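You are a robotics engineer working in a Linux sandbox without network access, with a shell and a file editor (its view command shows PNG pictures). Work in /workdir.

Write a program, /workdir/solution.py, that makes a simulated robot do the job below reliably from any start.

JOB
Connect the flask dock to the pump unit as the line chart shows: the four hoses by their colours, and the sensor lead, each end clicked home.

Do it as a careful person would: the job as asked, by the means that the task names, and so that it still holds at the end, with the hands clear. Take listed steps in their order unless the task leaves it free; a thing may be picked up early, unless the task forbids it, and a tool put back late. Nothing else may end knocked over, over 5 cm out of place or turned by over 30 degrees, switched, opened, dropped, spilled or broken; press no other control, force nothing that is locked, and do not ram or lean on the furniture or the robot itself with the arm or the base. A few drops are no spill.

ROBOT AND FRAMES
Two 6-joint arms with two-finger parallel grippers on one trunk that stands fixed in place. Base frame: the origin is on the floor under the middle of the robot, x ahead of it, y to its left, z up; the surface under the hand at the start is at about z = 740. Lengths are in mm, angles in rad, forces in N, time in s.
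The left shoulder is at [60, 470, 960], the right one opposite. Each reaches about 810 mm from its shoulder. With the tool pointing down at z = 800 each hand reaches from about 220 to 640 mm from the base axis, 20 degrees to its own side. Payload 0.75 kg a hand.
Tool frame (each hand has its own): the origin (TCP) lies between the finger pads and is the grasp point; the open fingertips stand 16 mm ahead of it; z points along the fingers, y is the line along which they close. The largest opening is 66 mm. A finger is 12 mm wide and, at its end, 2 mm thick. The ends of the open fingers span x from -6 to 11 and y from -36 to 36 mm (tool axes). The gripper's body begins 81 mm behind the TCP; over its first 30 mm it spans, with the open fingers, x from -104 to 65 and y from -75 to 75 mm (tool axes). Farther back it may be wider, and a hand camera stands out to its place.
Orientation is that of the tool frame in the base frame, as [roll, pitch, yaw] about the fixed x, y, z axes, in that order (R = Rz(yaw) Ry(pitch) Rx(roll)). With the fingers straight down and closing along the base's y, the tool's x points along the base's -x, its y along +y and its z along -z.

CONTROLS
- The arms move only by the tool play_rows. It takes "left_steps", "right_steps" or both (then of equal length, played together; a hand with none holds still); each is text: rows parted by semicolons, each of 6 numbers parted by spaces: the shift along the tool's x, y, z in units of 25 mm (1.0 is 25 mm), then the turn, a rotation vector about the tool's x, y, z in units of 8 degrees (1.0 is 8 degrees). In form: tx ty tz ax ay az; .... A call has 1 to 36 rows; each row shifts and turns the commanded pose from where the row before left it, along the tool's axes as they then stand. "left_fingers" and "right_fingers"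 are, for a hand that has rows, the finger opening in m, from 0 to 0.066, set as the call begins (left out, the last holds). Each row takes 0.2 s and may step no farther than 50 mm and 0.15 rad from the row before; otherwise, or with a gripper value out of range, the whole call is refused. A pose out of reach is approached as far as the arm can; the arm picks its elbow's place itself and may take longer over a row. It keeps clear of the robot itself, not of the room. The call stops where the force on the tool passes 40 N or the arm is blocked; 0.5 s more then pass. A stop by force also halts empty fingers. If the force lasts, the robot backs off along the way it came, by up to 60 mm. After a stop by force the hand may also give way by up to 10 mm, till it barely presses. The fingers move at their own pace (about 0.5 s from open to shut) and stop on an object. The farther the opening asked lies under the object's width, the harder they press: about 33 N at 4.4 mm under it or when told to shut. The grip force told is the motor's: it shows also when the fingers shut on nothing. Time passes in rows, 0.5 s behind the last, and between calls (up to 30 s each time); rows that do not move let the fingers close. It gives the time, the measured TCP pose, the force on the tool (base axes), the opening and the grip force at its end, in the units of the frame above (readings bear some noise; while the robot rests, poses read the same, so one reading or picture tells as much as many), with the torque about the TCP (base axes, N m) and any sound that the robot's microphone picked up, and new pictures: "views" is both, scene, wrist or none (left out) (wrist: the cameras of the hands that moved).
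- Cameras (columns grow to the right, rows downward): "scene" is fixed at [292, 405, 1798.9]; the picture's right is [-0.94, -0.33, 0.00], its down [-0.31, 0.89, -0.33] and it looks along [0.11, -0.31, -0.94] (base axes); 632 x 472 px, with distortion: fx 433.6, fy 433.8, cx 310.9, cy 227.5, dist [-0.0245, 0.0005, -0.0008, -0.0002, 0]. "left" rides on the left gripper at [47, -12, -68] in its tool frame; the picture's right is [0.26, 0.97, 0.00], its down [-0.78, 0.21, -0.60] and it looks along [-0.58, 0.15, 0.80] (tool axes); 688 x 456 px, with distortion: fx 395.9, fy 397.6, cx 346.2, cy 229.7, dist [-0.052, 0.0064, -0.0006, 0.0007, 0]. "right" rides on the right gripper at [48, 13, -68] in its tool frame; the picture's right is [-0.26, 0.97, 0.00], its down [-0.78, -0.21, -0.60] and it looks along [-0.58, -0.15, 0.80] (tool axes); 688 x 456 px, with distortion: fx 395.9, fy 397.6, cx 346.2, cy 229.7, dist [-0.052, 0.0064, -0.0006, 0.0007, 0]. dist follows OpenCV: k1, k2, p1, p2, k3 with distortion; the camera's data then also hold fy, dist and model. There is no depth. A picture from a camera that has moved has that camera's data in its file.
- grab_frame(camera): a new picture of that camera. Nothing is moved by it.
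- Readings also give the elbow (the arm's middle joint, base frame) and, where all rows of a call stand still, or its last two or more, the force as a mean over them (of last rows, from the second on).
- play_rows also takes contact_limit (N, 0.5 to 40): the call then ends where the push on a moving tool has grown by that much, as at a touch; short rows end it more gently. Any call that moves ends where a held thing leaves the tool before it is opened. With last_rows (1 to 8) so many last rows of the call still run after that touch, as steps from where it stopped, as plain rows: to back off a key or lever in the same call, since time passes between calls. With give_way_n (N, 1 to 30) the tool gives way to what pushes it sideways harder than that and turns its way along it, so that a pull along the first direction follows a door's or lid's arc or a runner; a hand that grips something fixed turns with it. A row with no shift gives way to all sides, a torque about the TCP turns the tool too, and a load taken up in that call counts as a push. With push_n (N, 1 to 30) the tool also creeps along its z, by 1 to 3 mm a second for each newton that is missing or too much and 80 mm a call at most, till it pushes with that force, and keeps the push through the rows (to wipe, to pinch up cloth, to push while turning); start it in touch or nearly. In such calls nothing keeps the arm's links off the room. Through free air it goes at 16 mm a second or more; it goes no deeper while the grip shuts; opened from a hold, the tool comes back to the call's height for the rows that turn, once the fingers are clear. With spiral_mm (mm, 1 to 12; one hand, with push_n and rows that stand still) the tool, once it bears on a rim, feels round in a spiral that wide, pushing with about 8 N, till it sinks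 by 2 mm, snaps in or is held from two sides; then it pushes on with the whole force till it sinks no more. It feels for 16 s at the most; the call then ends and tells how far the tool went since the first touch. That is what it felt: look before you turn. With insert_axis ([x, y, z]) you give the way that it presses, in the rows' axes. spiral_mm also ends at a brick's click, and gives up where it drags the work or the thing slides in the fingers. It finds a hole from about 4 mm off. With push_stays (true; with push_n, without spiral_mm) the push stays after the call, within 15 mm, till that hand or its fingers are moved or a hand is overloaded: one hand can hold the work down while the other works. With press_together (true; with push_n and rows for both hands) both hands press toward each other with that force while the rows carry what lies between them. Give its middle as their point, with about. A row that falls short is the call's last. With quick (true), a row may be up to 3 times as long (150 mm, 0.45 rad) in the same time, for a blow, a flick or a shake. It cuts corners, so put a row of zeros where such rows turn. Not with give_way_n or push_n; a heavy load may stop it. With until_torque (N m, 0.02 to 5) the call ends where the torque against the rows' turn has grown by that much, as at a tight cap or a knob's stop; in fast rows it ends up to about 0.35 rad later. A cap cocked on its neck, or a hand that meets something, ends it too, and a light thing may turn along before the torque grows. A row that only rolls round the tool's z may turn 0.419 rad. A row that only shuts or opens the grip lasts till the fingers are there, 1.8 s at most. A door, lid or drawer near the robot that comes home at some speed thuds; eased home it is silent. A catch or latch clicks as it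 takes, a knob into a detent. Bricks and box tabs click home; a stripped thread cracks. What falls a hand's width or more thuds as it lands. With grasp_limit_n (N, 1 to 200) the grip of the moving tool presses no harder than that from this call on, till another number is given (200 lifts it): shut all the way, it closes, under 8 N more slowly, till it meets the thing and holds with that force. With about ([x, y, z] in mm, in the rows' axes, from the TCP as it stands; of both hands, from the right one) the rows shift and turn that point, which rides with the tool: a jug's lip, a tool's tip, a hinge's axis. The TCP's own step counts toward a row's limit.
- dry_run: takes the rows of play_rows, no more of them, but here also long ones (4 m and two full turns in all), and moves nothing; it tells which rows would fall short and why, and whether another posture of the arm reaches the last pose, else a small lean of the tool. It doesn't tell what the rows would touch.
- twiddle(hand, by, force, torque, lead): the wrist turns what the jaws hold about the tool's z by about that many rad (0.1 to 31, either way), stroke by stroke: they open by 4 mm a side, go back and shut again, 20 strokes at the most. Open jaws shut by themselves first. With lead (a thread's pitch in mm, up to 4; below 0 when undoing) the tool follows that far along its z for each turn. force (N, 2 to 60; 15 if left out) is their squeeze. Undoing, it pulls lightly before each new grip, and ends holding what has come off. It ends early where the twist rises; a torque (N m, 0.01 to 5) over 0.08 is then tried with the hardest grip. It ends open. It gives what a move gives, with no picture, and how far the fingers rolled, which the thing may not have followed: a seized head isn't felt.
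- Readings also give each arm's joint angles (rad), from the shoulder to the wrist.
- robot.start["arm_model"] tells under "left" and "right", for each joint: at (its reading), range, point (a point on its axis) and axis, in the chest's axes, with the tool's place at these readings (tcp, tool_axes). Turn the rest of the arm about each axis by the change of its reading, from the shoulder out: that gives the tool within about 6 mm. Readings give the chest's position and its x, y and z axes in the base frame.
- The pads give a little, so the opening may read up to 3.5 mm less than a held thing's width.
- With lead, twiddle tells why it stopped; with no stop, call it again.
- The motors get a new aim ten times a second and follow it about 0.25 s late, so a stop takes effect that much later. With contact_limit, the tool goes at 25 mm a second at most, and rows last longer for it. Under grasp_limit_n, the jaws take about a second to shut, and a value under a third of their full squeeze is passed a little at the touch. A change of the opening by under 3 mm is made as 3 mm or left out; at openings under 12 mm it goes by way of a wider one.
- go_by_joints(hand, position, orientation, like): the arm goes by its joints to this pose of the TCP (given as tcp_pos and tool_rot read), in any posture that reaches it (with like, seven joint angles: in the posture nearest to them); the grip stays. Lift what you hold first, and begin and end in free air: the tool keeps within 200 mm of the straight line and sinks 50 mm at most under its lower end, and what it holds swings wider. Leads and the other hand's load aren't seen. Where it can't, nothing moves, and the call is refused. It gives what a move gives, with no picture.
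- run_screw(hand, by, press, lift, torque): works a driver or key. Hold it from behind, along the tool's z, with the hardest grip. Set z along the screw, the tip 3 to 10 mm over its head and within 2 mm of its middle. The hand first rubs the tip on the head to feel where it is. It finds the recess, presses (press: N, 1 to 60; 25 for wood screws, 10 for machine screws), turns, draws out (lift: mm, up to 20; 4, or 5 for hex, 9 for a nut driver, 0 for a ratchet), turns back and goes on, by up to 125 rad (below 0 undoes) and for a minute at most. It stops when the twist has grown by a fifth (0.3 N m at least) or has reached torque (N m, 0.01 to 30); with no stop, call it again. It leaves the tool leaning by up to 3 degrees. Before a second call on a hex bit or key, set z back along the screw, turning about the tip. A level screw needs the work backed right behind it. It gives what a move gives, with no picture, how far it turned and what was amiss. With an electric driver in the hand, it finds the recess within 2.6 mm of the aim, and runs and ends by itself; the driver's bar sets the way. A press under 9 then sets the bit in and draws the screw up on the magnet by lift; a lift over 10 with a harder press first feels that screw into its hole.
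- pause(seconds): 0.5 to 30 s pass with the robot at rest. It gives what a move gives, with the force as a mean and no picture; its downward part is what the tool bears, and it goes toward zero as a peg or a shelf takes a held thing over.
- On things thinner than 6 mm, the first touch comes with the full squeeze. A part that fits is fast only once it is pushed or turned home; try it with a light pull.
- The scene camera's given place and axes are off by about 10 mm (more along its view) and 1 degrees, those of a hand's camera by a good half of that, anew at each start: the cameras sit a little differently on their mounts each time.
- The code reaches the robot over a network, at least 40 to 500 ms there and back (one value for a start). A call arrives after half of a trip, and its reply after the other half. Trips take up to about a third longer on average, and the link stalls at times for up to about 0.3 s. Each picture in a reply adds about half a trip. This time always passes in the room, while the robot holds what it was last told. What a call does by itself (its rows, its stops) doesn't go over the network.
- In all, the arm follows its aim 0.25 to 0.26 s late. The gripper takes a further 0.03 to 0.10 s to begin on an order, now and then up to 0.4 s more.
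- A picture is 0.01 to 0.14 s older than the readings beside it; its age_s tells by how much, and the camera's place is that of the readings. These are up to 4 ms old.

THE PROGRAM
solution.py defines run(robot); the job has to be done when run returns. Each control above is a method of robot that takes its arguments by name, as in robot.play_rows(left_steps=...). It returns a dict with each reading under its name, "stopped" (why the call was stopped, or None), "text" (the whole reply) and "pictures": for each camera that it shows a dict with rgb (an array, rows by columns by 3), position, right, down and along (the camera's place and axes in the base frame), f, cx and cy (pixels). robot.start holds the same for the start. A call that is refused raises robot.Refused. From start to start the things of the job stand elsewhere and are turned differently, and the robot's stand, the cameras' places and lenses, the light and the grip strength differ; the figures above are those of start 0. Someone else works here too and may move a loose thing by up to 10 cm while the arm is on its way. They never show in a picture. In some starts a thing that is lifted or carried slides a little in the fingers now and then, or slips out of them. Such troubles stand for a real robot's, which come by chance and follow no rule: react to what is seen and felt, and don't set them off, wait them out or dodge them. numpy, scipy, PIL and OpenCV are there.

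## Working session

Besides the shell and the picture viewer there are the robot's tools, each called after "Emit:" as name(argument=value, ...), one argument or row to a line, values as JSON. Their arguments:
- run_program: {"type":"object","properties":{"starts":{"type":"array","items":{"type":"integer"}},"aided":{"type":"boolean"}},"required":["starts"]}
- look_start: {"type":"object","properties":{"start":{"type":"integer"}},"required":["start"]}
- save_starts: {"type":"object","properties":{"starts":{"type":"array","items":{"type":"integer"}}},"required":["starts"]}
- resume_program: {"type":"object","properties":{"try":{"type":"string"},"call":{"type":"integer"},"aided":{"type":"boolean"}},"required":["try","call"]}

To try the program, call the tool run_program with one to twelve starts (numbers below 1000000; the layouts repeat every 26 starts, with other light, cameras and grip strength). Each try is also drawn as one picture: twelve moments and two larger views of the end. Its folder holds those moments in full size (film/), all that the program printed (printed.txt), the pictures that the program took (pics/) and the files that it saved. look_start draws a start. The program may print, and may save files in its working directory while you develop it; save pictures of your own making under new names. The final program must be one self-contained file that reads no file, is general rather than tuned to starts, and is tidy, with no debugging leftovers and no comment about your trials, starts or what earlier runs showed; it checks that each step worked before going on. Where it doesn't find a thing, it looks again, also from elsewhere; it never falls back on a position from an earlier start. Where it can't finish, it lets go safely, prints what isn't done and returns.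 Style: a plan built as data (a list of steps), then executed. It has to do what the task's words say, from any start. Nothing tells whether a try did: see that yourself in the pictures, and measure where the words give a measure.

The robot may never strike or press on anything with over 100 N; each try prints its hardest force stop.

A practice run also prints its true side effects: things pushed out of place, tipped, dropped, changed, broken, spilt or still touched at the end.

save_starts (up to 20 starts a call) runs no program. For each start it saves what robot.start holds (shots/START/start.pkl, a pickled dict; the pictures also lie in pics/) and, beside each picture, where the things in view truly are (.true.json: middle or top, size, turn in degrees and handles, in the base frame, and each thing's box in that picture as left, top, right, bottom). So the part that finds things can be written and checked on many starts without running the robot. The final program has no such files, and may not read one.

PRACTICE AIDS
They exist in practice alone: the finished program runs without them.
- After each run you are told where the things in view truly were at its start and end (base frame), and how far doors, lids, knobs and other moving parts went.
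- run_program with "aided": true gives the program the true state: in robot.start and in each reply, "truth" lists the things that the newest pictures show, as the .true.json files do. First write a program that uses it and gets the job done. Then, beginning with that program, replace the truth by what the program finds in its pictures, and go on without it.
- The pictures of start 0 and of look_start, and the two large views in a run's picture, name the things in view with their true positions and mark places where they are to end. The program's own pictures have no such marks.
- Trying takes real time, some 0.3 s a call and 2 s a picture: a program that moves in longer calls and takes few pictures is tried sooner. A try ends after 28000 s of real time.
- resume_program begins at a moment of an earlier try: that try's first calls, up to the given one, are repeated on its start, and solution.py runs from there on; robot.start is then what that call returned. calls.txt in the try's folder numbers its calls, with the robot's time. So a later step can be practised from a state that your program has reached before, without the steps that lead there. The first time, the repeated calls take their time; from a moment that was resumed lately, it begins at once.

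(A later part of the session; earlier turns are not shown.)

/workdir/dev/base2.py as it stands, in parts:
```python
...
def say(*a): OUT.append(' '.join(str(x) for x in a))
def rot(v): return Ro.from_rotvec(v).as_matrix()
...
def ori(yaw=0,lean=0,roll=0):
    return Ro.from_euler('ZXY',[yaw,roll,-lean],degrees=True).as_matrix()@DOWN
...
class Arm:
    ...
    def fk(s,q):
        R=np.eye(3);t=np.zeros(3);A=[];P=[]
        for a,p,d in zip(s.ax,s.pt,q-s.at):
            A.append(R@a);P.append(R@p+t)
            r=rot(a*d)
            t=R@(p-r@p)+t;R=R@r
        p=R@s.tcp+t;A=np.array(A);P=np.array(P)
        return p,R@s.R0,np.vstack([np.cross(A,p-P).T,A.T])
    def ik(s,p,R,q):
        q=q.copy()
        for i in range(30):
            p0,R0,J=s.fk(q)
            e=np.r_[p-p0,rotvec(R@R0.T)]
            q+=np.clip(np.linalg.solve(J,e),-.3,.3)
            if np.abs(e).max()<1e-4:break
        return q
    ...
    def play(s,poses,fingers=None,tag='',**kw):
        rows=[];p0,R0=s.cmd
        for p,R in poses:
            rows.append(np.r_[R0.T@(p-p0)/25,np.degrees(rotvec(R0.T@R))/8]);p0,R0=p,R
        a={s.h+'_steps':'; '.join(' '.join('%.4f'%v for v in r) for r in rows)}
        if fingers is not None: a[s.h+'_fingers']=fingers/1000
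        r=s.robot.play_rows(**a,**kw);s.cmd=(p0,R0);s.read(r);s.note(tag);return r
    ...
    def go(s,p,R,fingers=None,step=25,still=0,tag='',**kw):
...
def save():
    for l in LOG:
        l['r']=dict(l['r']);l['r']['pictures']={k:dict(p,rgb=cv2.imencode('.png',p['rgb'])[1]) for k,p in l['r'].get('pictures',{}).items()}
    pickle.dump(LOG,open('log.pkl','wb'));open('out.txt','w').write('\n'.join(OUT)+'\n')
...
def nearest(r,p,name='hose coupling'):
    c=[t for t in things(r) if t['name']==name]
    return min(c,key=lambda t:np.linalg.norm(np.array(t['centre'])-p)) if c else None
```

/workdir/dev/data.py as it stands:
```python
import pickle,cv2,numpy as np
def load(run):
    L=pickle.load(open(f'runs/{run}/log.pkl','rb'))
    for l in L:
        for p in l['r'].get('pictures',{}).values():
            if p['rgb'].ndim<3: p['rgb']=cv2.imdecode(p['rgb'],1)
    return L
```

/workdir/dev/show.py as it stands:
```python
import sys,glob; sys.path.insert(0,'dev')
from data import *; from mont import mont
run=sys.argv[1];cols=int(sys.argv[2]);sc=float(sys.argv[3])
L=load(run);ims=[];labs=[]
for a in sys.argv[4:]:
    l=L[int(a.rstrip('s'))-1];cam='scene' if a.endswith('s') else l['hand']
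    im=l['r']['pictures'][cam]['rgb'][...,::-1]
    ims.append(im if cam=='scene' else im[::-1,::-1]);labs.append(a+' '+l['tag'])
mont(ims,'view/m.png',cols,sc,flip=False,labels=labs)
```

```bash
cd /workdir; cut -c1-110 runs/006_start0/out.txt | grep -v miss; sed -n '/^def run/,$p' runs/006_start0/solution.py; python dev/show.py 006_start0 4 0.62 2 3 4 5 6 7 8 10 11 12 13 14 2>&1 | tail -1
```

```text
def run(robot):
    g=Rig(robot)
    LOG.append(dict(tag='start',hand='left',cmd=g.cmd['left'],r=robot.start))
    T=robot.start['truth']
    T=T['things'] if isinstance(T,dict) else T
    lead=[t for t in T if t['name']=='sensor lead'][0]
    ax,ay,_=max(lead['corners'],key=lambda c:c[1])
    g.go('right',[330,-400,1050],ori(0),tag='away')
    for h,sg,yc in (('left',1,ay+110),('right',-1,ay-200)):
        g.go(h,[330,sg*330,1000],ori(0,25),tag='top',views='wrist')
        g.go(h,[350,sg*330,900],ori(sg*90,0),tag='side',views='wrist')
        g.go(h,[380,sg*330,830],ori(sg*90,-20),tag='sidelow',views='wrist')
        g.go(h,[ax-190,yc,950],ori(0,0),tag='far',views='wrist')
        g.go(h,[ax-190,yc,870],ori(0,-20),tag='mid',views='wrist')
        g.go(h,[ax-110,yc+20,820],ori(0,-20),tag='near',views='wrist')
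        g.go(h,[ax-110,yc-30,830],ori(0,-20),tag='near',views='wrist')
        g.go(h,[330,sg*400,1050],ori(0),tag='away')
    for l in LOG:
        for p in l['r'].get('pictures',{}).values(): p['rgb']=cv2.imencode('.png',p['rgb'])[1]
    save()
KeyError: 'right'cut: runs/006_start0/out.txt: No such file or directory
```

View /workdir/view/m.png

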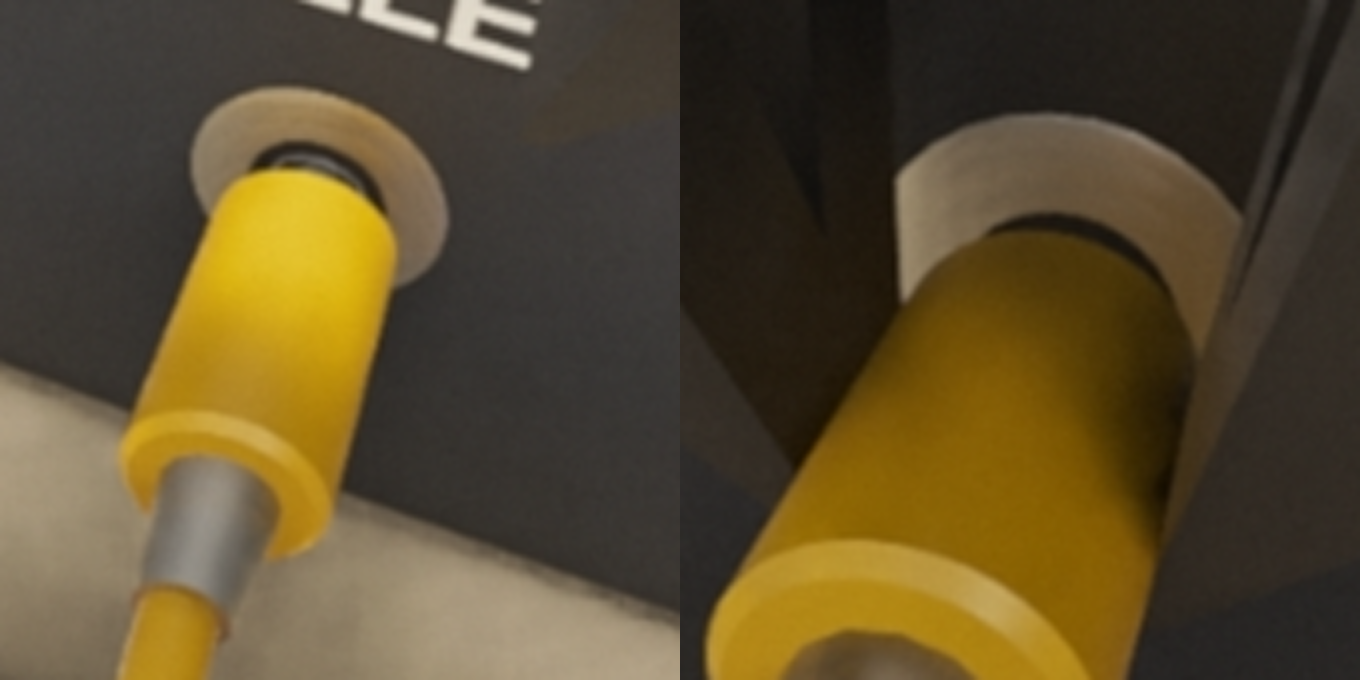

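```bash
cd /workdir; python dev/show.py 006_start0 3 0.7 3 4 5 6 7 8 11 12 13 14 15 16 2>&1 | tail -1
```

```text
(no output)
```

View /workdir/view/m.png

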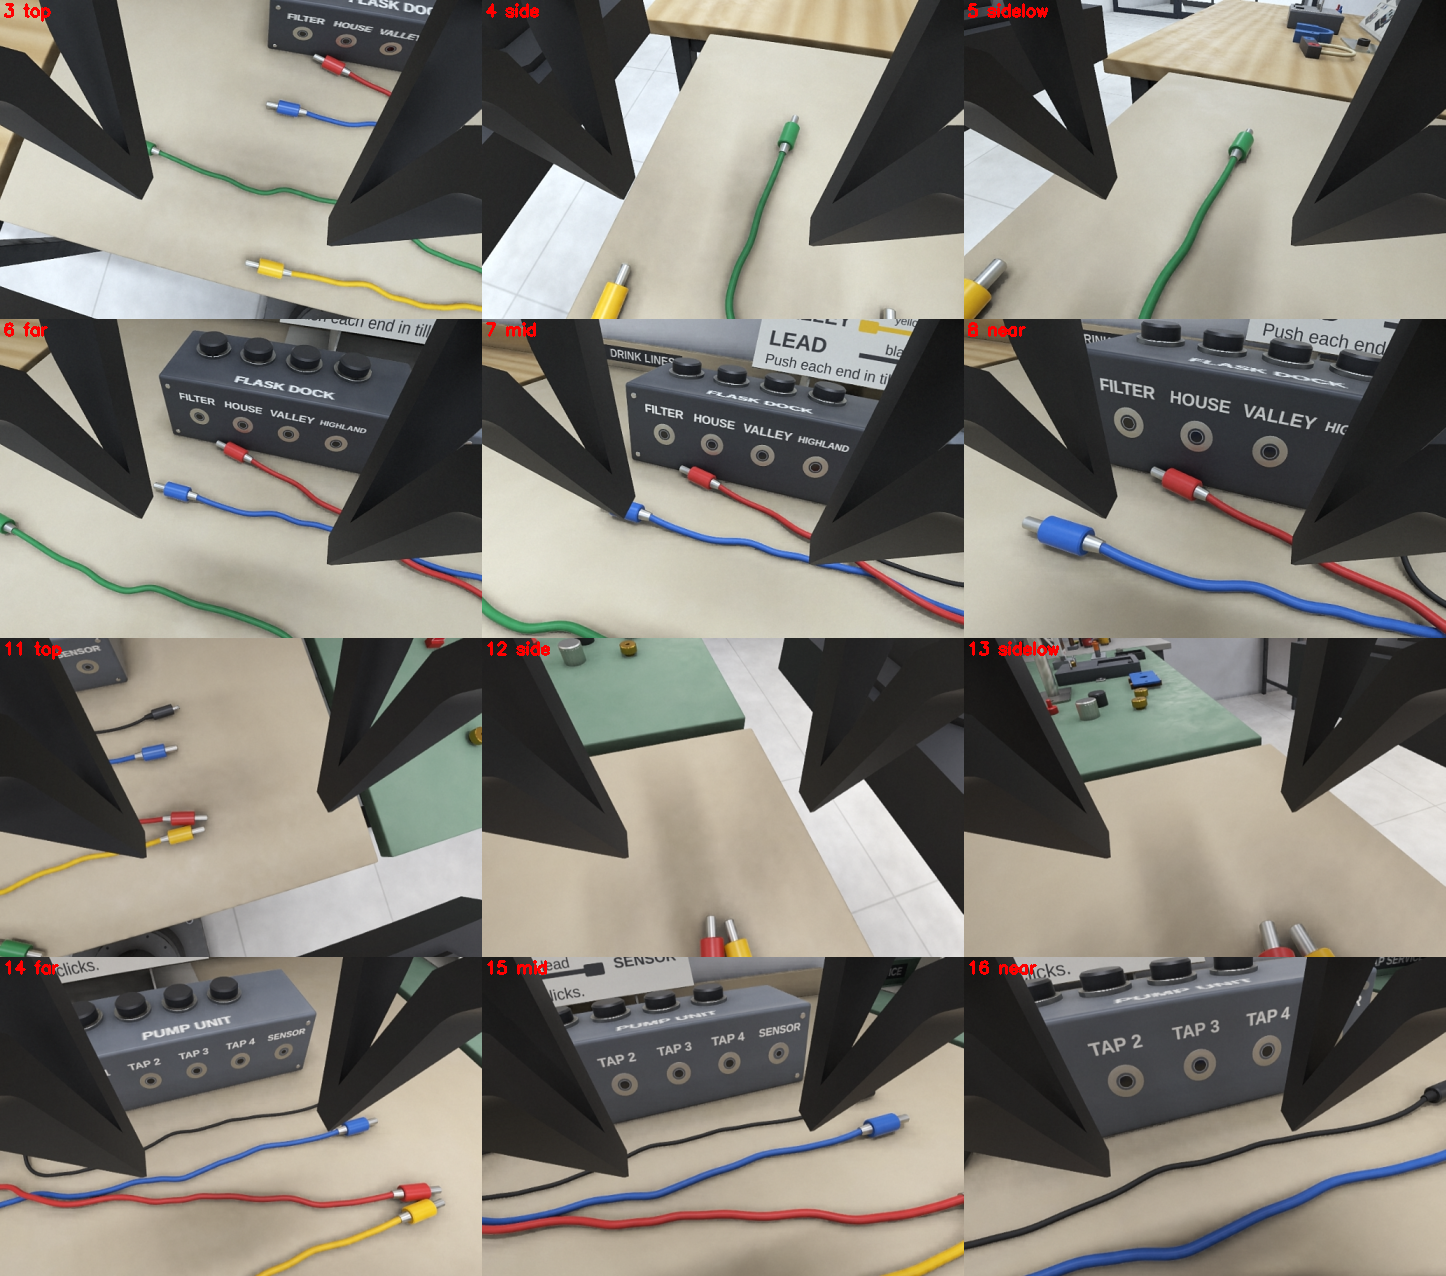

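```bash
cd /workdir; cat > dev/exp3.py <<'EOF'

K=np.array([155,250,370,82,184,50.])
def run(robot):
    try:
        a=Arm(robot,'right');b=Arm(robot,'left');N='sensor plug'
        b.go([330,400,1050],ori(0))
        c=np.array([460,-352,747.]);R=ori(-90,22)
        g=np.array([1,0,13.])
        a.go(c+[0,0,120]-R@g,R,fingers=66,tag='hover',views='wrist')
        a.go(c+[0,0,60]-R@g,R,fingers=30,tag='hover',views='wrist')
        a.go(c+[0,0,25]-R@g,R,tag='low',views='wrist')
        a.go(c+[0,0,-1]-R@g,R,step=5,tag='touch',views='wrist')
        a.play([a.cmd]*5,fingers=0,tag='shut',views='wrist')
        a.go(a.p+[0,0,70],R,tag='lift',views='wrist')
        R=ori(0,23)
        a.go([420,-265,815],R,tag='carry',views='wrist')
        a.go([450,-265,797],R,views='wrist',tag='stand');t=nearest(a.r,a.p,N);say(t)
        for x in (468,475,481):
            a.go(a.p+np.array([x,-265,785.3])-t['centre'],R,step=10,views='wrist',tag='front');t=nearest(a.r,a.p,N);say(t)
        p0=a.p.copy();R0=a.R
        for k in range(1,7):
            a.go(p0+[2*k,0,0],R0,tag='in',views='wrist');say(nearest(a.r,a.p,N))
            if a.r['right_ft_force'][0]<-12:break
        qc=a.ik(*a.cmd,a.q);J=a.fk(a.q)[2];tip=a.R@g+[20,0,0]
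        p1,R1=a.p.copy(),a.R.copy();off=qc-a.q
        def cmd(F,yaw,pitch):
            r=rot(np.radians([0,pitch,yaw]));q=a.ik(p1+tip-r@tip,r@R1,a.q)
            f=np.array([F,0,0.]);tau=J.T@np.r_[f,np.cross(tip,f)]/1000
            return a.fk(q+off+tau/K)[:2]
        for F,y,p in [(5,0,0),(10,0,0),(14,0,0),(18,2,0),(18,-2,0),(22,2,0),(22,-2,0),(26,3,0),(26,-3,0),(26,0,0)]:
            a.play([cmd(F,y,p)]*2,tag='push%d,%d'%(F,y),views='wrist');say(nearest(a.r,a.p,N))
            if a.r['stopped'] or 'heard' in a.r:break
        a.play([cmd(10,0,0),cmd(0,0,0)],tag='relax')
        a.play([a.cmd]*3,fingers=30,tag='open',views='wrist');say(nearest(a.r,a.p,N))
        a.go(a.p+[-30,0,60],R,tag='away',views='wrist');say(nearest(a.r,a.p,N))
    finally: save()
EOF
cat dev/base2.py dev/exp3.py > solution.py
```

```text
(no output)
```

Emit:
run_program(
  starts=[1],
  aided=true,
)

```text
start 1: the program ran to its end; ended at 61 s after 31 calls; force stops 0; side effects: none; picture: runs/014_start1/film.png
truly, at the start (base frame, mm): red hose middle [439.0, 114.0, 743.0]; hose coupling middle [401.0, 408.0, 748.0], turned 6.0 degrees; hose coupling middle [479.0, -180.0, 748.0], turned 4.0 degrees; green hose middle [296.0, 80.0, 743.0]; hose coupling middle [349.0, 372.0, 748.0], turned 177.0 degrees; hose coupling middle [238.0, -211.0, 748.0], turned -46.0 degrees; blue hose middle [448.0, 17.0, 745.0]; hose coupling middle [476.0, 312.0, 748.0], turned 177.0 degrees; hose coupling middle [430.0, -278.0, 748.0], turned -1.0 degrees; yellow hose middle [297.0, -40.0, 745.0]; hose coupling middle [301.0, 256.0, 748.0], turned 178.0 degrees; hose coupling middle [300.0, -337.0, 748.0], turned 0.0 degrees; sensor lead middle [460.0, -118.0, 744.0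]; sensor plug middle [460.0, -352.0, 747.0], turned -180.0 degrees
truly, at the end (base frame, mm): red hose middle [439.0, 114.0, 743.0]; hose coupling middle [401.0, 408.0, 748.0], turned 8.0 degrees; hose coupling middle [479.0, -180.0, 748.0], turned 6.0 degrees; green hose middle [296.0, 80.0, 743.0]; hose coupling middle [349.0, 372.0, 748.0], turned 177.0 degrees; hose coupling middle [238.0, -211.0, 748.0], turned -46.0 degrees; blue hose middle [448.0, 17.0, 745.0]; hose coupling middle [476.0, 312.0, 748.0], turned 177.0 degrees; hose coupling middle [430.0, -278.0, 748.0], turned -1.0 degrees; yellow hose middle [297.0, -40.0, 745.0]; hose coupling middle [301.0, 256.0, 748.0], turned 178.0 degrees; hose coupling middle [300.0, -337.0, 748.0], turned 0.0 degrees; sensor lead middle [460.0, -118.0, 744.0]; sensor plug middle [460.0, -352.0, 747.0], turned -179.0 degrees; line chart middle [772.0, -113.0, 918.0], turned -89.0 degrees
```

```bash
cd /workdir; cat runs/014_start1/out.txt | cut -c1-300 | grep -v miss | sed "s/{'name': 'sensor plug', //; s/'size': \[14.0, 14.0, 48.0\], //; s/cmd-p.*F \[/F [/" | tail -n +5 | tr '\n' ' ' | sed 's/} \([0-9]\)/}\n\1/g';python dev/show.py 014_start1 3 0.75 2 3 4 6 7 8 9 12 16 2>&1 | tail -1
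```

```text
5 touch t 13.7 p [ 463.6 -346.6  770. ] F [-11.2, -3.1, 24.2] op 30.0 0.1   6 shut t 15.9 p [ 466.3 -346.7  770.8] F [-0.2, -0.1, 19.1] op 0.0 25.8   7 lift t 17.6 p [ 467.2 -345.   840.4] F [-0.3, -0.6, -2.8] op 0.0 25.9   8 carry t 22.4 p [ 419.6 -264.   815.8] F [4.8, 3.2, -2.8] op 0.0 25.6   9 stand t 23.9 p [ 450.  -264.4  795.4] F [-3.0, -1.8, 2.4] op 0.0 25.5   'centre': [460.0, -352.0, 747.0], 'yaw': -179.0, 'tilt': 90, 'foot_top_z': [740.0, 754.0]}
10 front t 27.1 p [ 458.6 -177.7  832.5] F [-3.4, -3.4, 0.1] op 0.0 26.0   'centre': [460.0, -352.0, 747.0], 'yaw': -179.0, 'tilt': 90, 'foot_top_z': [740.0, 754.0]}
11 front t 30.3 p [473.8 -90.8 868.4] F [-5.2, -5.0, 0.5] op 0.0 25.9   'centre': [460.0, -352.0, 747.0], 'yaw': -179.0, 'tilt': 90, 'foot_top_z': [740.0, 754.0]}
12 front t 33.5 p [494.9  -4.6 904. ] F [-6.6, -8.9, -0.6] op 0.0 25.9   'centre': [460.0, -352.0, 747.0], 'yaw': -179.0, 'tilt': 90, 'foot_top_z': [740.0, 754.0]}
13 in t 34.8 p [497.5  -4.3 903. ] F [-6.0, -6.2, -0.7] op 0.0 25.5   'centre': [460.0, -352.0, 747.0], 'yaw': -179.0, 'tilt': 90, 'foot_top_z': [740.0, 754.0]}
14 in t 36.3 p [501.7  -1.7 904.8] F [-2.2, -3.0, 0.2] op 0.0 25.7   'centre': [460.0, -352.0, 747.0], 'yaw': -179.0, 'tilt': 90, 'foot_top_z': [740.0, 754.0]}
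15 in t 37.6 p [499.9  -6.6 901.2] F [3.5, 5.2, -1.5] op 0.0 25.7   'centre': [460.0, -352.0, 747.0], 'yaw': -179.0, 'tilt': 90, 'foot_top_z': [740.0, 754.0]}
16 in t 39.0 p [503.   -5.  904.2] F [-2.5, -2.6, 0.8] op 0.0 25.5   'centre': [460.0, -352.0, 747.0], 'yaw': -179.0, 'tilt': 90, 'foot_top_z': [740.0, 754.0]}
17 in t 40.4 p [503.7  -5.9 903.8] F [-2.5, -2.3, 1.3] op 0.0 25.8   'centre': [460.0, -352.0, 747.0], 'yaw': -179.0, 'tilt': 90, 'foot_top_z': [740.0, 754.0]}
18 in t 41.8 p [500.7 -12.4 886.2] F [5.6, 7.7, -0.5] op 0.0 26.3   'centre': [460.0, -352.0, 747.0], 'yaw': -179.0, 'tilt': 90, 'foot_top_z': [740.0, 754.0]}
19 push5,0 t 43.2 p [508.2 -19.6 888.2] F [4.5, 6.2, -1.5] op 0.0 25.7   'centre': [460.0, -352.0, 747.0], 'yaw': -179.0, 'tilt': 90, 'foot_top_z': [740.0, 754.0]}
20 push10,0 t 44.6 p [517.4 -25.8 897.8] F [4.8, 6.4, -0.3] op 0.0 26.0   'centre': [460.0, -352.0, 747.0], 'yaw': -179.0, 'tilt': 90, 'foot_top_z': [740.0, 754.0]}
21 push14,0 t 46.0 p [524.3 -32.9 891.4] F [8.9, 9.1, -0.6] op 0.0 25.9   'centre': [460.0, -352.0, 747.0], 'yaw': -179.0, 'tilt': 90, 'foot_top_z': [740.0, 754.0]}
22 push18,2 t 47.4 p [529.7 -39.1 893.4] F [8.9, 11.0, -0.8] op 0.0 25.7   'centre': [460.0, -352.0, 747.0], 'yaw': -179.0, 'tilt': 90, 'foot_top_z': [740.0, 754.0]}
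23 push18,-2 t 48.9 p [531.5 -40.6 910.6] F [-4.0, -5.5, -0.6] op 0.0 25.4   'centre': [460.0, -352.0, 747.0], 'yaw': -179.0, 'tilt': 90, 'foot_top_z': [740.0, 754.0]}
24 push22,2 t 50.2 p [537.  -45.  896.9] F [7.8, 8.9, 0.0] op 0.0 26.4   'centre': [460.0, -352.0, 747.0], 'yaw': -179.0, 'tilt': 90, 'foot_top_z': [740.0, 754.0]}
25 push22,-2 t 51.6 p [540.2 -44.2 921.5] F [-4.5, -5.4, 0.0] op 0.0 25.5   'centre': [460.0, -352.0, 747.0], 'yaw': -179.0, 'tilt': 90, 'foot_top_z': [740.0, 754.0]}
26 push26,3 t 52.9 p [542.9 -51.9 897.1] F [9.0, 9.4, 0.2] op 0.0 26.0   'centre': [460.0, -352.0, 747.0], 'yaw': -179.0, 'tilt': 90, 'foot_top_z': [740.0, 754.0]}
27 push26,-3 t 54.4 p [545.7 -51.  922.7] F [-4.6, -4.7, -0.3] op 0.0 25.8   'centre': [460.0, -352.0, 747.0], 'yaw': -179.0, 'tilt': 90, 'foot_top_z': [740.0, 754.0]}
28 push26,0 t 55.8 p [542.8 -51.1 896.9] F [8.5, 9.4, -0.4] op 0.0 25.6   'centre': [460.0, -352.0, 747.0], 'yaw': -179.0, 'tilt': 90, 'foot_top_z': [740.0, 754.0]}
29 relax t 57.2 p [502.3 -14.5 892.6] F [-1.2, -2.7, -2.1] op 0.0 25.6   30 open t 58.8 p [501.8 -15.1 893.5] F [-1.7, -2.9, -1.8] op 30.0 0.1   'centre': [460.0, -352.0, 747.0], 'yaw': -179.0, 'tilt': 90, 'foot_top_z': [740.0, 754.0]}
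31 away t 60.5 p [470.6 -16.1 950.5] F [6.9, 9.3, 0.4] op 30.0 0.1   'centre': [460.0, -352.0, 747.0], 'yaw': -179.0, 'tilt': 90, 'foot_top_z': [740.0, 754.0]} 
```

View /workdir/view/m.png

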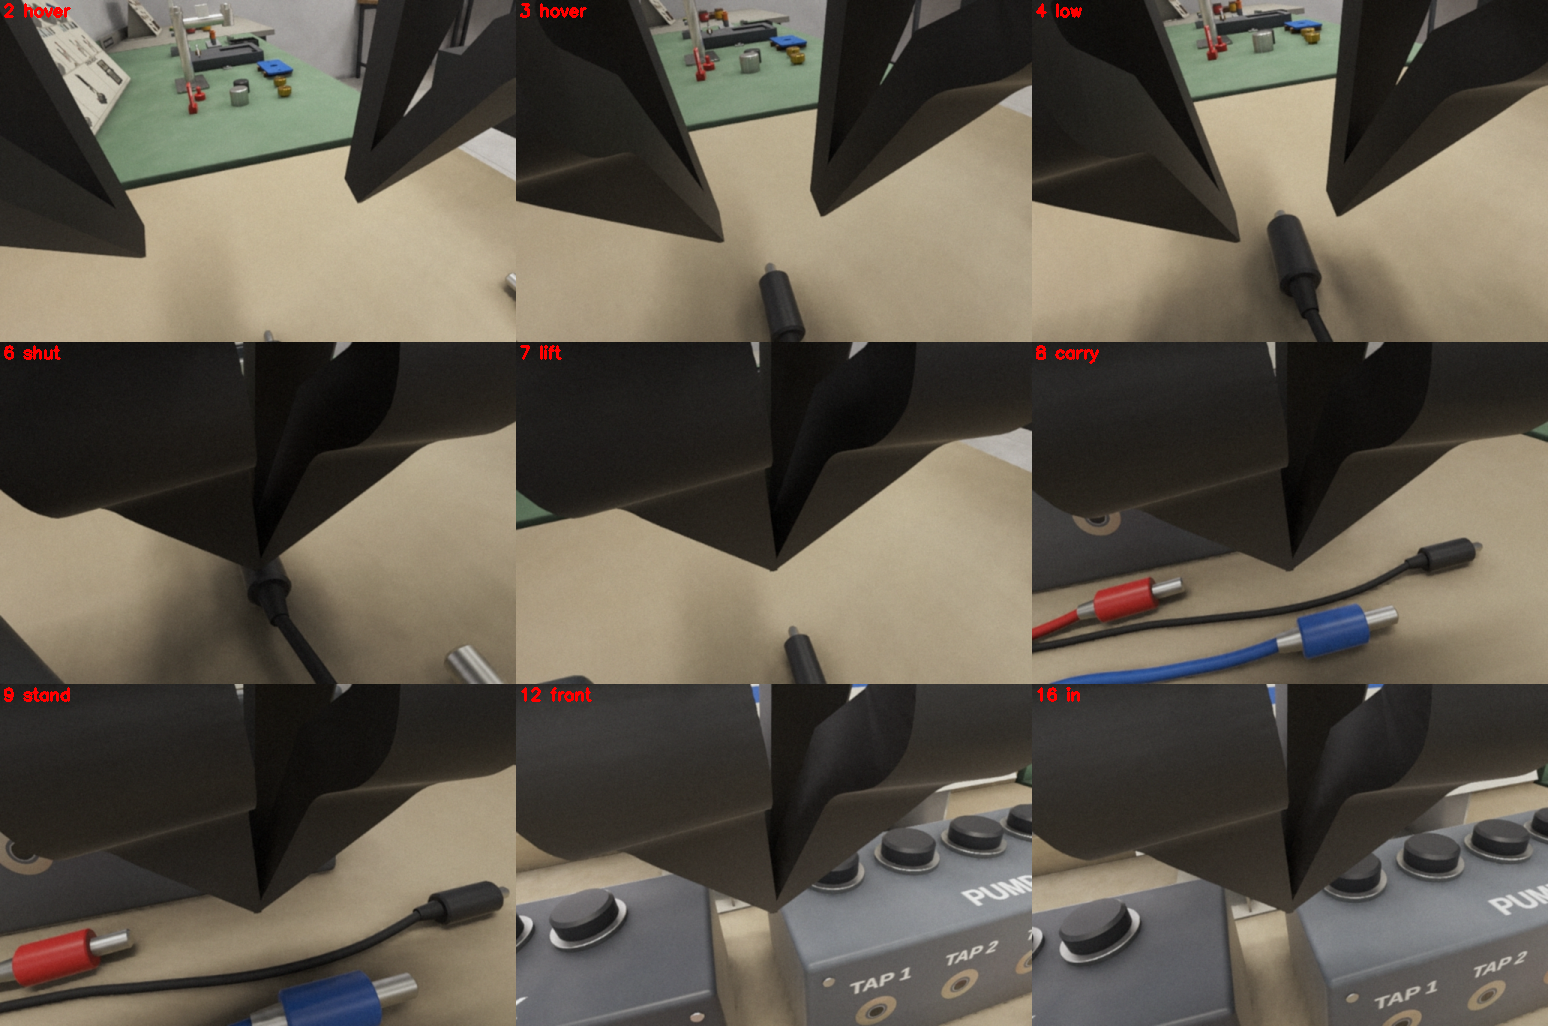

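```bash
cd /workdir; python - <<'EOF'
import json,glob,numpy as np
A={1:48,16:48,24:48,0:98,7:98,8:98,18:98,20:98,23:98,5:198,6:248}
for s in range(26):
    T={}
    for f in glob.glob(f'shots/{s}/pics/*.true.json'):
        d=json.load(open(f));d=d['things'] if isinstance(d,dict) else d
        for t in d:
            if t['name'] in('hose coupling','sensor plug'): T[tuple(int(v) for v in t['centre'][:2])]=t['name'][0]
    F=560 if s in(0,25) else 510
    print(s,F,A.get(s,148),' '.join(f"{'P' if v=='s' else ''}{k[0]},{k[1]}" for k,v in sorted(T.items(),key=lambda kv:-kv[0][1])))
EOF
```

```text
0 560 98 382,486 472,311 273,293 548,263 450,-283 340,-292 358,-299 P503,-301
1 510 48 401,408 349,372 476,312 301,256 479,-180 238,-211 430,-278 300,-337 P460,-352
2 510 148 344,501 450,476 466,364 242,289 274,-82 327,-102 485,-230 P447,-242 392,-275
3 510 148 283,529 353,463 429,444 332,311 265,-64 484,-113 377,-147 P438,-156 277,-280
4 510 148 464,510 412,418 342,416 268,295 430,-84 P437,-156 378,-177 417,-177 344,-294
5 510 198 438,551 369,528 225,497 463,328 372,-17 483,-50 259,-96 P469,-215 415,-256
6 510 248 349,578 421,518 229,487 369,424 328,-15 489,-73 265,-106 P487,-147 391,-168
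7 510 98 302,374 471,357 223,281 420,250 272,-219 412,-234 P427,-306 261,-312 342,-338
8 510 98 285,313 218,306 385,218 472,202 400,-270 231,-288 P479,-295 486,-365 418,-371
9 510 148 281,544 384,460 328,390 443,331 324,-49 407,-128 336,-204 P414,-232 492,-260
10 510 148 225,458 482,416 286,393 469,346 240,-136 492,-178 348,-198 392,-243 P467,-297
11 510 148 348,474 264,452 279,349 427,326 483,-77 347,-120 269,-244 334,-261 P436,-282
12 510 148 342,464 397,460 460,371 404,286 267,-126 352,-131 370,-214 P466,-294 391,-306
13 510 148 237,485 356,461 452,429 485,331 265,-109 324,-132 421,-164 385,-248 P436,-271
14 510 148 349,482 293,438 452,323 401,318 265,-106 301,-156 P420,-246 360,-264 292,-266
15 510 148 302,508 418,432 296,344 497,278 245,-83 495,-157 282,-250 P472,-264 350,-291
16 510 48 283,427 341,353 473,341 360,205 317,-161 228,-229 386,-241 333,-381 P431,-394
17 510 148 298,497 444,487 226,344 393,320 493,-91 323,-96 P419,-228 286,-247 349,-272
18 510 98 374,418 299,384 238,339 362,258 383,-175 302,-210 235,-255 320,-335 P426,-335
19 510 148 450,526 393,505 268,313 344,304 271,-36 477,-83 P444,-274 250,-281 310,-289
20 510 98 338,448 374,404 217,393 379,213 344,-143 408,-189 222,-201 P431,-285 254,-368
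21 510 148 375,509 451,366 222,347 322,327 425,-83 502,-226 292,-243 338,-267 P456,-294
22 510 148 259,438 413,387 463,353 360,321 409,-207 491,-241 306,-271 P447,-286
23 510 98 512,384 475,373 381,347 275,268 396,-198 227,-200 491,-221 359,-317 P423,-344
24 510 48 306,408 480,339 329,234 272,204 278,-186 408,-250 340,-360 P487,-380 250,-390
25 560 148 309,382 367,367 492,348 440,301 267,-211 419,-225 543,-244 P504,-268 354,-281
```

View /workdir/view/l1.png

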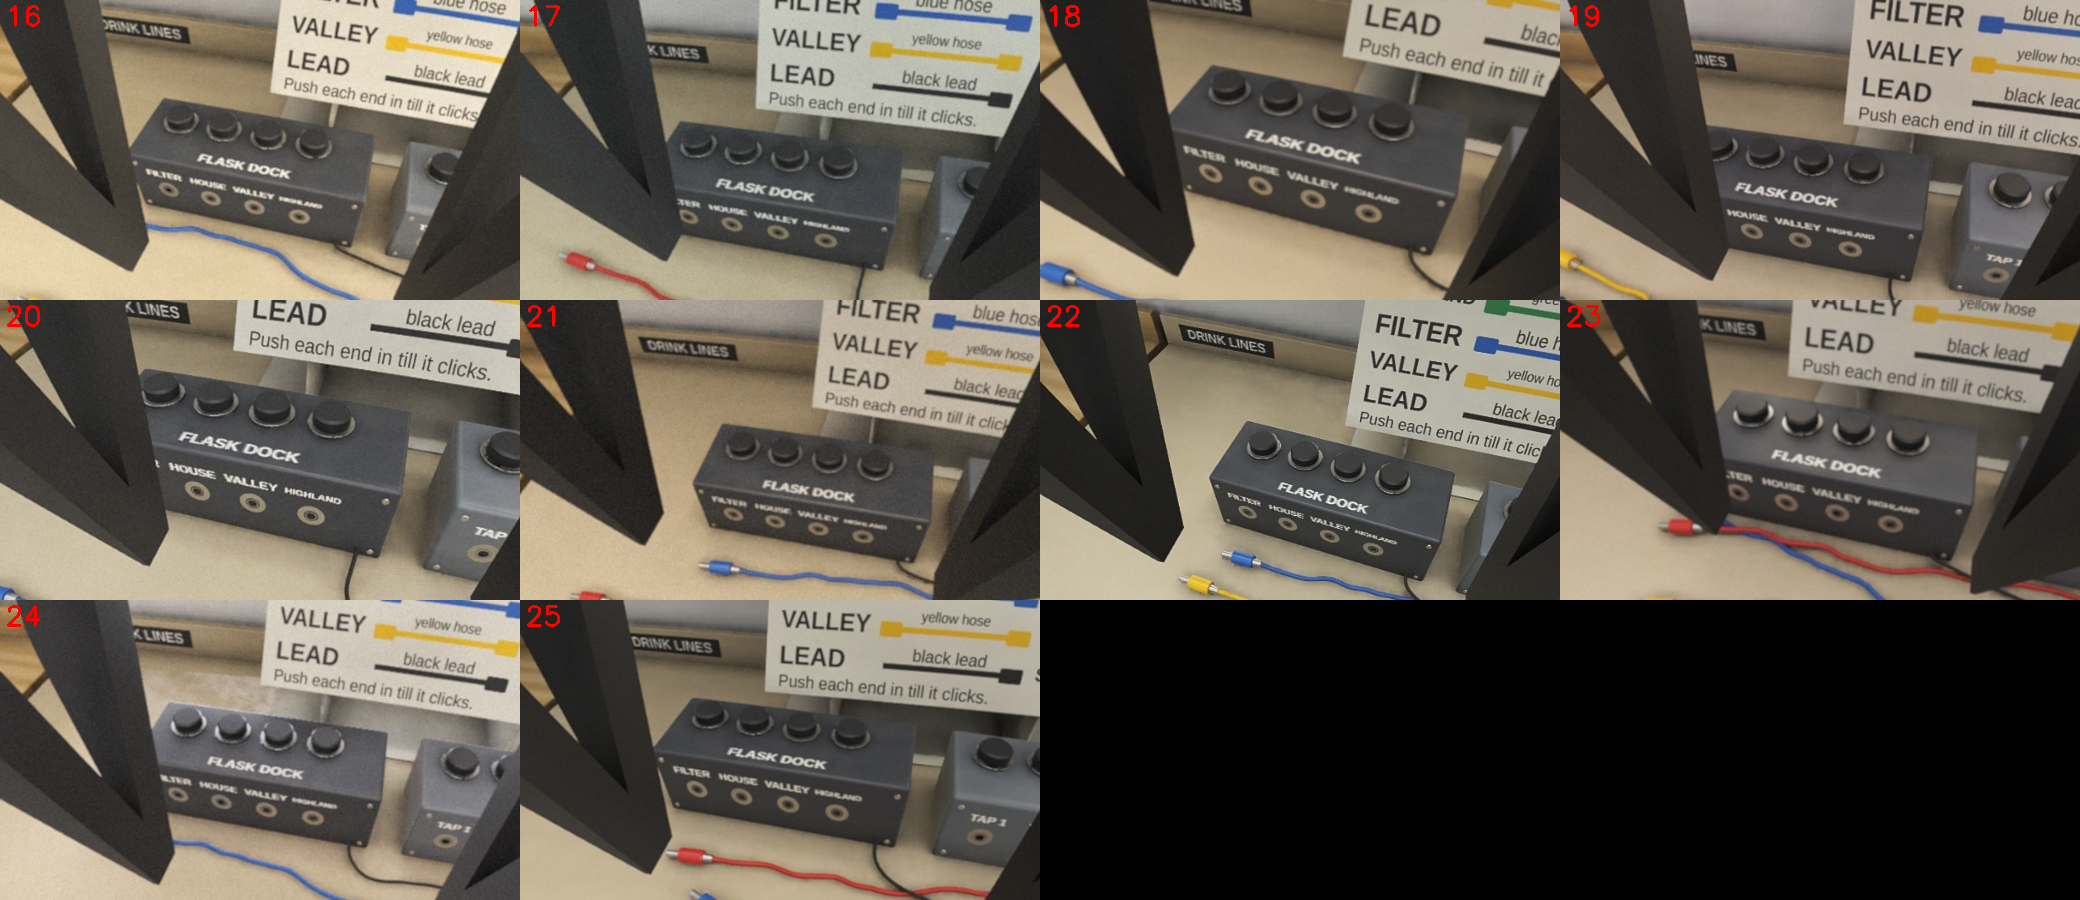

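```bash
cd /workdir; sed -i 's/c=np.array(\[460,-352,747.\])/c=np.array([431,-394,747.])/; s/^        a.go(a.p+\[0,0,70\],R,tag=.lift.,views=.wrist.)/&\n        if a.r["right_opening"]<10: return/' dev/exp3.py; cat dev/base2.py dev/exp3.py > solution.py
```

```text
(no output)
```

Emit:
run_program(
  starts=[16],
  aided=true,
)

```text
start 16: the program ran to its end; ended at 47 s after 31 calls; force stops 0; side effects: none; picture: runs/015_start16/film.png
truly, at the start (base frame, mm): red hose middle [375.0, -89.0, 745.0]; hose coupling middle [360.0, 205.0, 750.0], turned -67.0 degrees; hose coupling middle [333.0, -381.0, 750.0], turned -122.0 degrees; green hose middle [278.0, 132.0, 747.0]; hose coupling middle [283.0, 427.0, 749.0], turned -171.0 degrees; hose coupling middle [317.0, -161.0, 749.0], turned 2.0 degrees; blue hose middle [448.0, 49.0, 743.0]; hose coupling middle [473.0, 341.0, 748.0], turned -175.0 degrees; hose coupling middle [386.0, -241.0, 748.0], turned -18.0 degrees; yellow hose middle [294.0, 60.0, 745.0]; hose coupling middle [341.0, 353.0, 750.0], turned -115.0 degrees; hose coupling middle [228.0, -229.0, 750.0], turned -94.0 degrees; sensor lead middle [466.0, -158.0, 744.0]; sensor plug middle [431.0, -394.0, 747.0], turned -5.0 degrees
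truly, at the end (base frame, mm): red hose middle [375.0, -89.0, 745.0]; hose coupling middle [360.0, 205.0, 750.0], turned -73.0 degrees; hose coupling middle [333.0, -381.0, 750.0], turned -123.0 degrees; green hose middle [278.0, 132.0, 747.0]; hose coupling middle [283.0, 427.0, 749.0], turned -171.0 degrees; hose coupling middle [317.0, -161.0, 749.0], turned 2.0 degrees; blue hose middle [448.0, 49.0, 743.0]; hose coupling middle [473.0, 341.0, 749.0], turned -175.0 degrees; hose coupling middle [387.0, -241.0, 749.0], turned -10.0 degrees; yellow hose middle [294.0, 60.0, 745.0]; hose coupling middle [341.0, 353.0, 750.0], turned -115.0 degrees; hose coupling middle [228.0, -229.0, 750.0], turned -94.0 degrees; sensor lead middle [423.0, -134.0, 752.0]; sensor plug middle [459.0, -334.0, 748.0], turned -85.0 degrees; line chart middle [760.0, -39.0, 918.0], turned -90.0 degrees
```

```bash
cd /workdir; cat runs/015_start16/out.txt | cut -c1-300 | grep -v miss | sed "s/{'name': 'sensor plug', //; s/'size': \[14.0, 14.0, 48.0\], //; s/cmd-p.*F \[/F [/; s/, 'foot.*}/}/" | tail -n +5 | tr '\n' ' ' | sed 's/} \([0-9]\)/}\n\1/g';python dev/show.py 015_start16 3 0.75 4 6 7 8 9 11 12 16 19 2>&1 | tail -1
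```

```text
5 touch t 12.8 p [ 428.  -388.5  758.2] F [-2.8, -0.3, 7.5] op 29.6 0.1   6 shut t 14.6 p [ 429.5 -388.1  757.6] F [-1.0, 0.3, 4.8] op 12.4 33.1   7 lift t 16.1 p [ 432.8 -385.8  828.2] F [-0.1, 1.6, -3.6] op 12.4 33.3   8 carry t 20.6 p [ 419.6 -264.8  818.1] F [3.7, 2.2, -3.0] op 12.4 33.0   9 stand t 21.9 p [ 450.1 -264.2  795. ] F [-3.7, -2.9, 1.1] op 12.4 32.6   'centre': [453.0, -275.0, 781.0], 'yaw': -80.0, 'tilt': 89}
10 front t 23.2 p [ 464.5 -256.5  798.1] F [-3.2, -2.8, 1.4] op 12.4 32.8   'centre': [467.0, -267.0, 784.0], 'yaw': -81.0, 'tilt': 89}
11 front t 24.3 p [ 471.8 -252.4  798.1] F [-4.8, -2.7, 1.3] op 12.4 33.0   'centre': [475.0, -263.0, 784.0], 'yaw': -80.0, 'tilt': 88}
12 front t 25.4 p [ 477.6 -253.6  798.8] F [-3.7, -2.2, 1.0] op 12.4 32.7   'centre': [480.0, -264.0, 785.0], 'yaw': -79.0, 'tilt': 88}
13 in t 26.5 p [ 480.  -252.9  798.8] F [-3.6, -3.1, 0.8] op 12.4 32.7   'centre': [482.0, -263.0, 784.0], 'yaw': -78.0, 'tilt': 88}
14 in t 27.6 p [ 481.6 -251.8  799.2] F [-2.1, -1.1, 2.1] op 12.4 33.0   'centre': [484.0, -261.0, 785.0], 'yaw': -80.0, 'tilt': 89}
15 in t 28.6 p [ 482.8 -252.3  798.9] F [-4.0, -2.6, 0.6] op 12.4 33.3   'centre': [485.0, -262.0, 785.0], 'yaw': -79.0, 'tilt': 88}
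16 in t 29.8 p [ 484.  -252.5  798.5] F [-7.6, -2.8, 2.0] op 12.4 33.2   'centre': [486.0, -262.0, 784.0], 'yaw': -78.0, 'tilt': 88}
17 in t 30.8 p [ 484.  -251.6  797. ] F [-10.1, -4.3, 2.5] op 12.4 32.8   'centre': [486.0, -261.0, 783.0], 'yaw': -77.0, 'tilt': 88}
18 in t 32.0 p [ 484.3 -251.7  796.9] F [-12.9, -1.8, 2.8] op 12.4 32.7   'centre': [486.0, -261.0, 783.0], 'yaw': -73.0, 'tilt': 87}
19 push5,0 t 33.1 p [ 484.4 -251.8  796.8] F [-15.1, 0.3, 2.5] op 12.4 32.9   'centre': [486.0, -261.0, 783.0], 'yaw': -73.0, 'tilt': 87}
20 push10,0 t 34.2 p [ 484.4 -251.8  796.8] F [-21.2, 0.5, 4.2] op 12.4 33.0   'centre': [486.0, -261.0, 783.0], 'yaw': -74.0, 'tilt': 88}
21 push14,0 t 35.4 p [ 484.5 -252.1  796.8] F [-27.1, -3.2, 5.9] op 12.4 33.0   'centre': [486.0, -261.0, 783.0], 'yaw': -73.0, 'tilt': 87}
22 push18,2 t 36.5 p [ 485.2 -252.9  796.7] F [-29.9, -1.5, 7.2] op 12.4 32.7   'centre': [486.0, -262.0, 783.0], 'yaw': -72.0, 'tilt': 88}
23 push18,-2 t 37.6 p [ 485.  -251.6  796.2] F [-31.9, -2.1, 3.3] op 12.4 32.4   'centre': [486.0, -261.0, 782.0], 'yaw': -79.0, 'tilt': 88}
24 push22,2 t 38.7 p [ 486.5 -252.8  795.5] F [-30.3, 0.5, 3.6] op 12.4 32.9   'centre': [486.0, -262.0, 781.0], 'yaw': -87.0, 'tilt': 90}
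25 push22,-2 t 39.8 p [ 486.3 -251.5  795.3] F [-28.8, 0.4, -0.9] op 12.4 32.8   'centre': [486.0, -261.0, 781.0], 'yaw': -92.0, 'tilt': 90}
26 push26,3 t 40.9 p [ 487.7 -253.4  795.1] F [-29.6, 1.3, 3.1] op 12.4 33.5   'centre': [486.0, -263.0, 781.0], 'yaw': -92.0, 'tilt': 91}
27 push26,-3 t 42.0 p [ 487.7 -252.4  795.5] F [-30.5, 0.5, -3.1] op 12.4 32.8   'centre': [486.0, -261.0, 781.0], 'yaw': -102.0, 'tilt': 92}
28 push26,0 t 43.2 p [ 488.5 -252.8  795.5] F [-29.1, 0.6, 1.6] op 12.4 33.4   'centre': [486.0, -262.0, 781.0], 'yaw': -104.0, 'tilt': 93}
29 relax t 44.3 p [ 488.  -252.3  794.7] F [-3.7, 0.6, 1.8] op 12.4 32.6   30 open t 45.8 p [ 490.5 -252.3  795.3] F [0.9, 1.2, 0.3] op 30.2 0.0   'centre': [459.0, -334.0, 748.0], 'yaw': -85.0, 'tilt': 85}
31 away t 47.2 p [ 462.4 -251.4  858.9] F [5.9, 2.5, -2.8] op 30.2 0.0   'centre': [459.0, -334.0, 748.0], 'yaw': -85.0, 'tilt': 85} 
```

View /workdir/view/m.png

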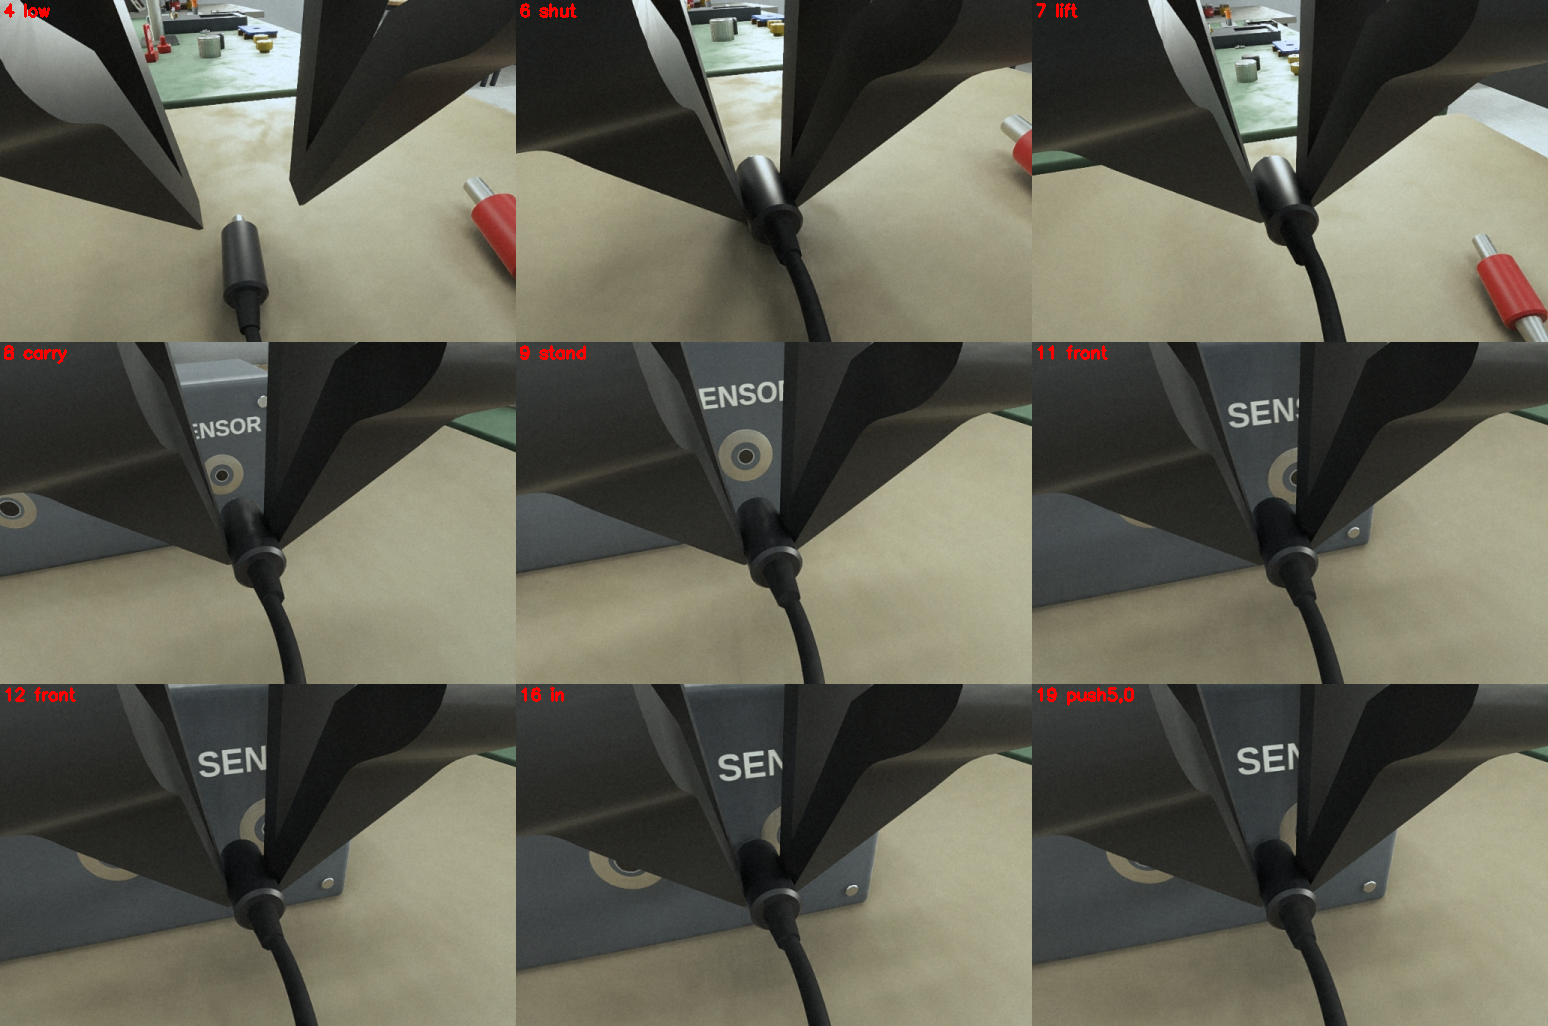

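```bash
cd /workdir; sed -i 's/np.array(\[x,-265,785.3\])/np.array([x,-275.5,785.3])/' dev/exp3.py; cat dev/base2.py dev/exp3.py > solution.py
```

```text
(no output)
```

Emit:
run_program(
  starts=[16],
  aided=true,
)

```text
start 16: the program ran to its end; ended at 46 s after 30 calls; force stops 0; side effects: none; picture: runs/016_start16/film.png
truly, at the start (base frame, mm): red hose middle [375.0, -89.0, 745.0]; hose coupling middle [360.0, 205.0, 750.0], turned -67.0 degrees; hose coupling middle [333.0, -381.0, 750.0], turned -122.0 degrees; green hose middle [278.0, 132.0, 747.0]; hose coupling middle [283.0, 427.0, 749.0], turned -171.0 degrees; hose coupling middle [317.0, -161.0, 749.0], turned 2.0 degrees; blue hose middle [448.0, 49.0, 743.0]; hose coupling middle [473.0, 341.0, 748.0], turned -175.0 degrees; hose coupling middle [386.0, -241.0, 748.0], turned -18.0 degrees; yellow hose middle [294.0, 60.0, 745.0]; hose coupling middle [341.0, 353.0, 750.0], turned -115.0 degrees; hose coupling middle [228.0, -229.0, 750.0], turned -94.0 degrees; sensor lead middle [466.0, -158.0, 744.0]; sensor plug middle [431.0, -394.0, 747.0], turned -5.0 degrees
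truly, at the end (base frame, mm): red hose middle [375.0, -89.0, 745.0]; hose coupling middle [360.0, 205.0, 750.0], turned -73.0 degrees; hose coupling middle [333.0, -381.0, 750.0], turned -123.0 degrees; green hose middle [278.0, 132.0, 747.0]; hose coupling middle [283.0, 427.0, 749.0], turned -171.0 degrees; hose coupling middle [317.0, -161.0, 749.0], turned 2.0 degrees; blue hose middle [448.0, 49.0, 743.0]; hose coupling middle [473.0, 341.0, 749.0], turned -175.0 degrees; hose coupling middle [387.0, -241.0, 749.0], turned -10.0 degrees; yellow hose middle [294.0, 60.0, 745.0]; hose coupling middle [341.0, 353.0, 750.0], turned -115.0 degrees; hose coupling middle [228.0, -229.0, 750.0], turned -94.0 degrees; sensor lead middle [424.0, -136.0, 752.0]; sensor plug middle [457.0, -340.0, 748.0], turned -96.0 degrees; line chart middle [760.0, -39.0, 918.0], turned -90.0 degrees
```

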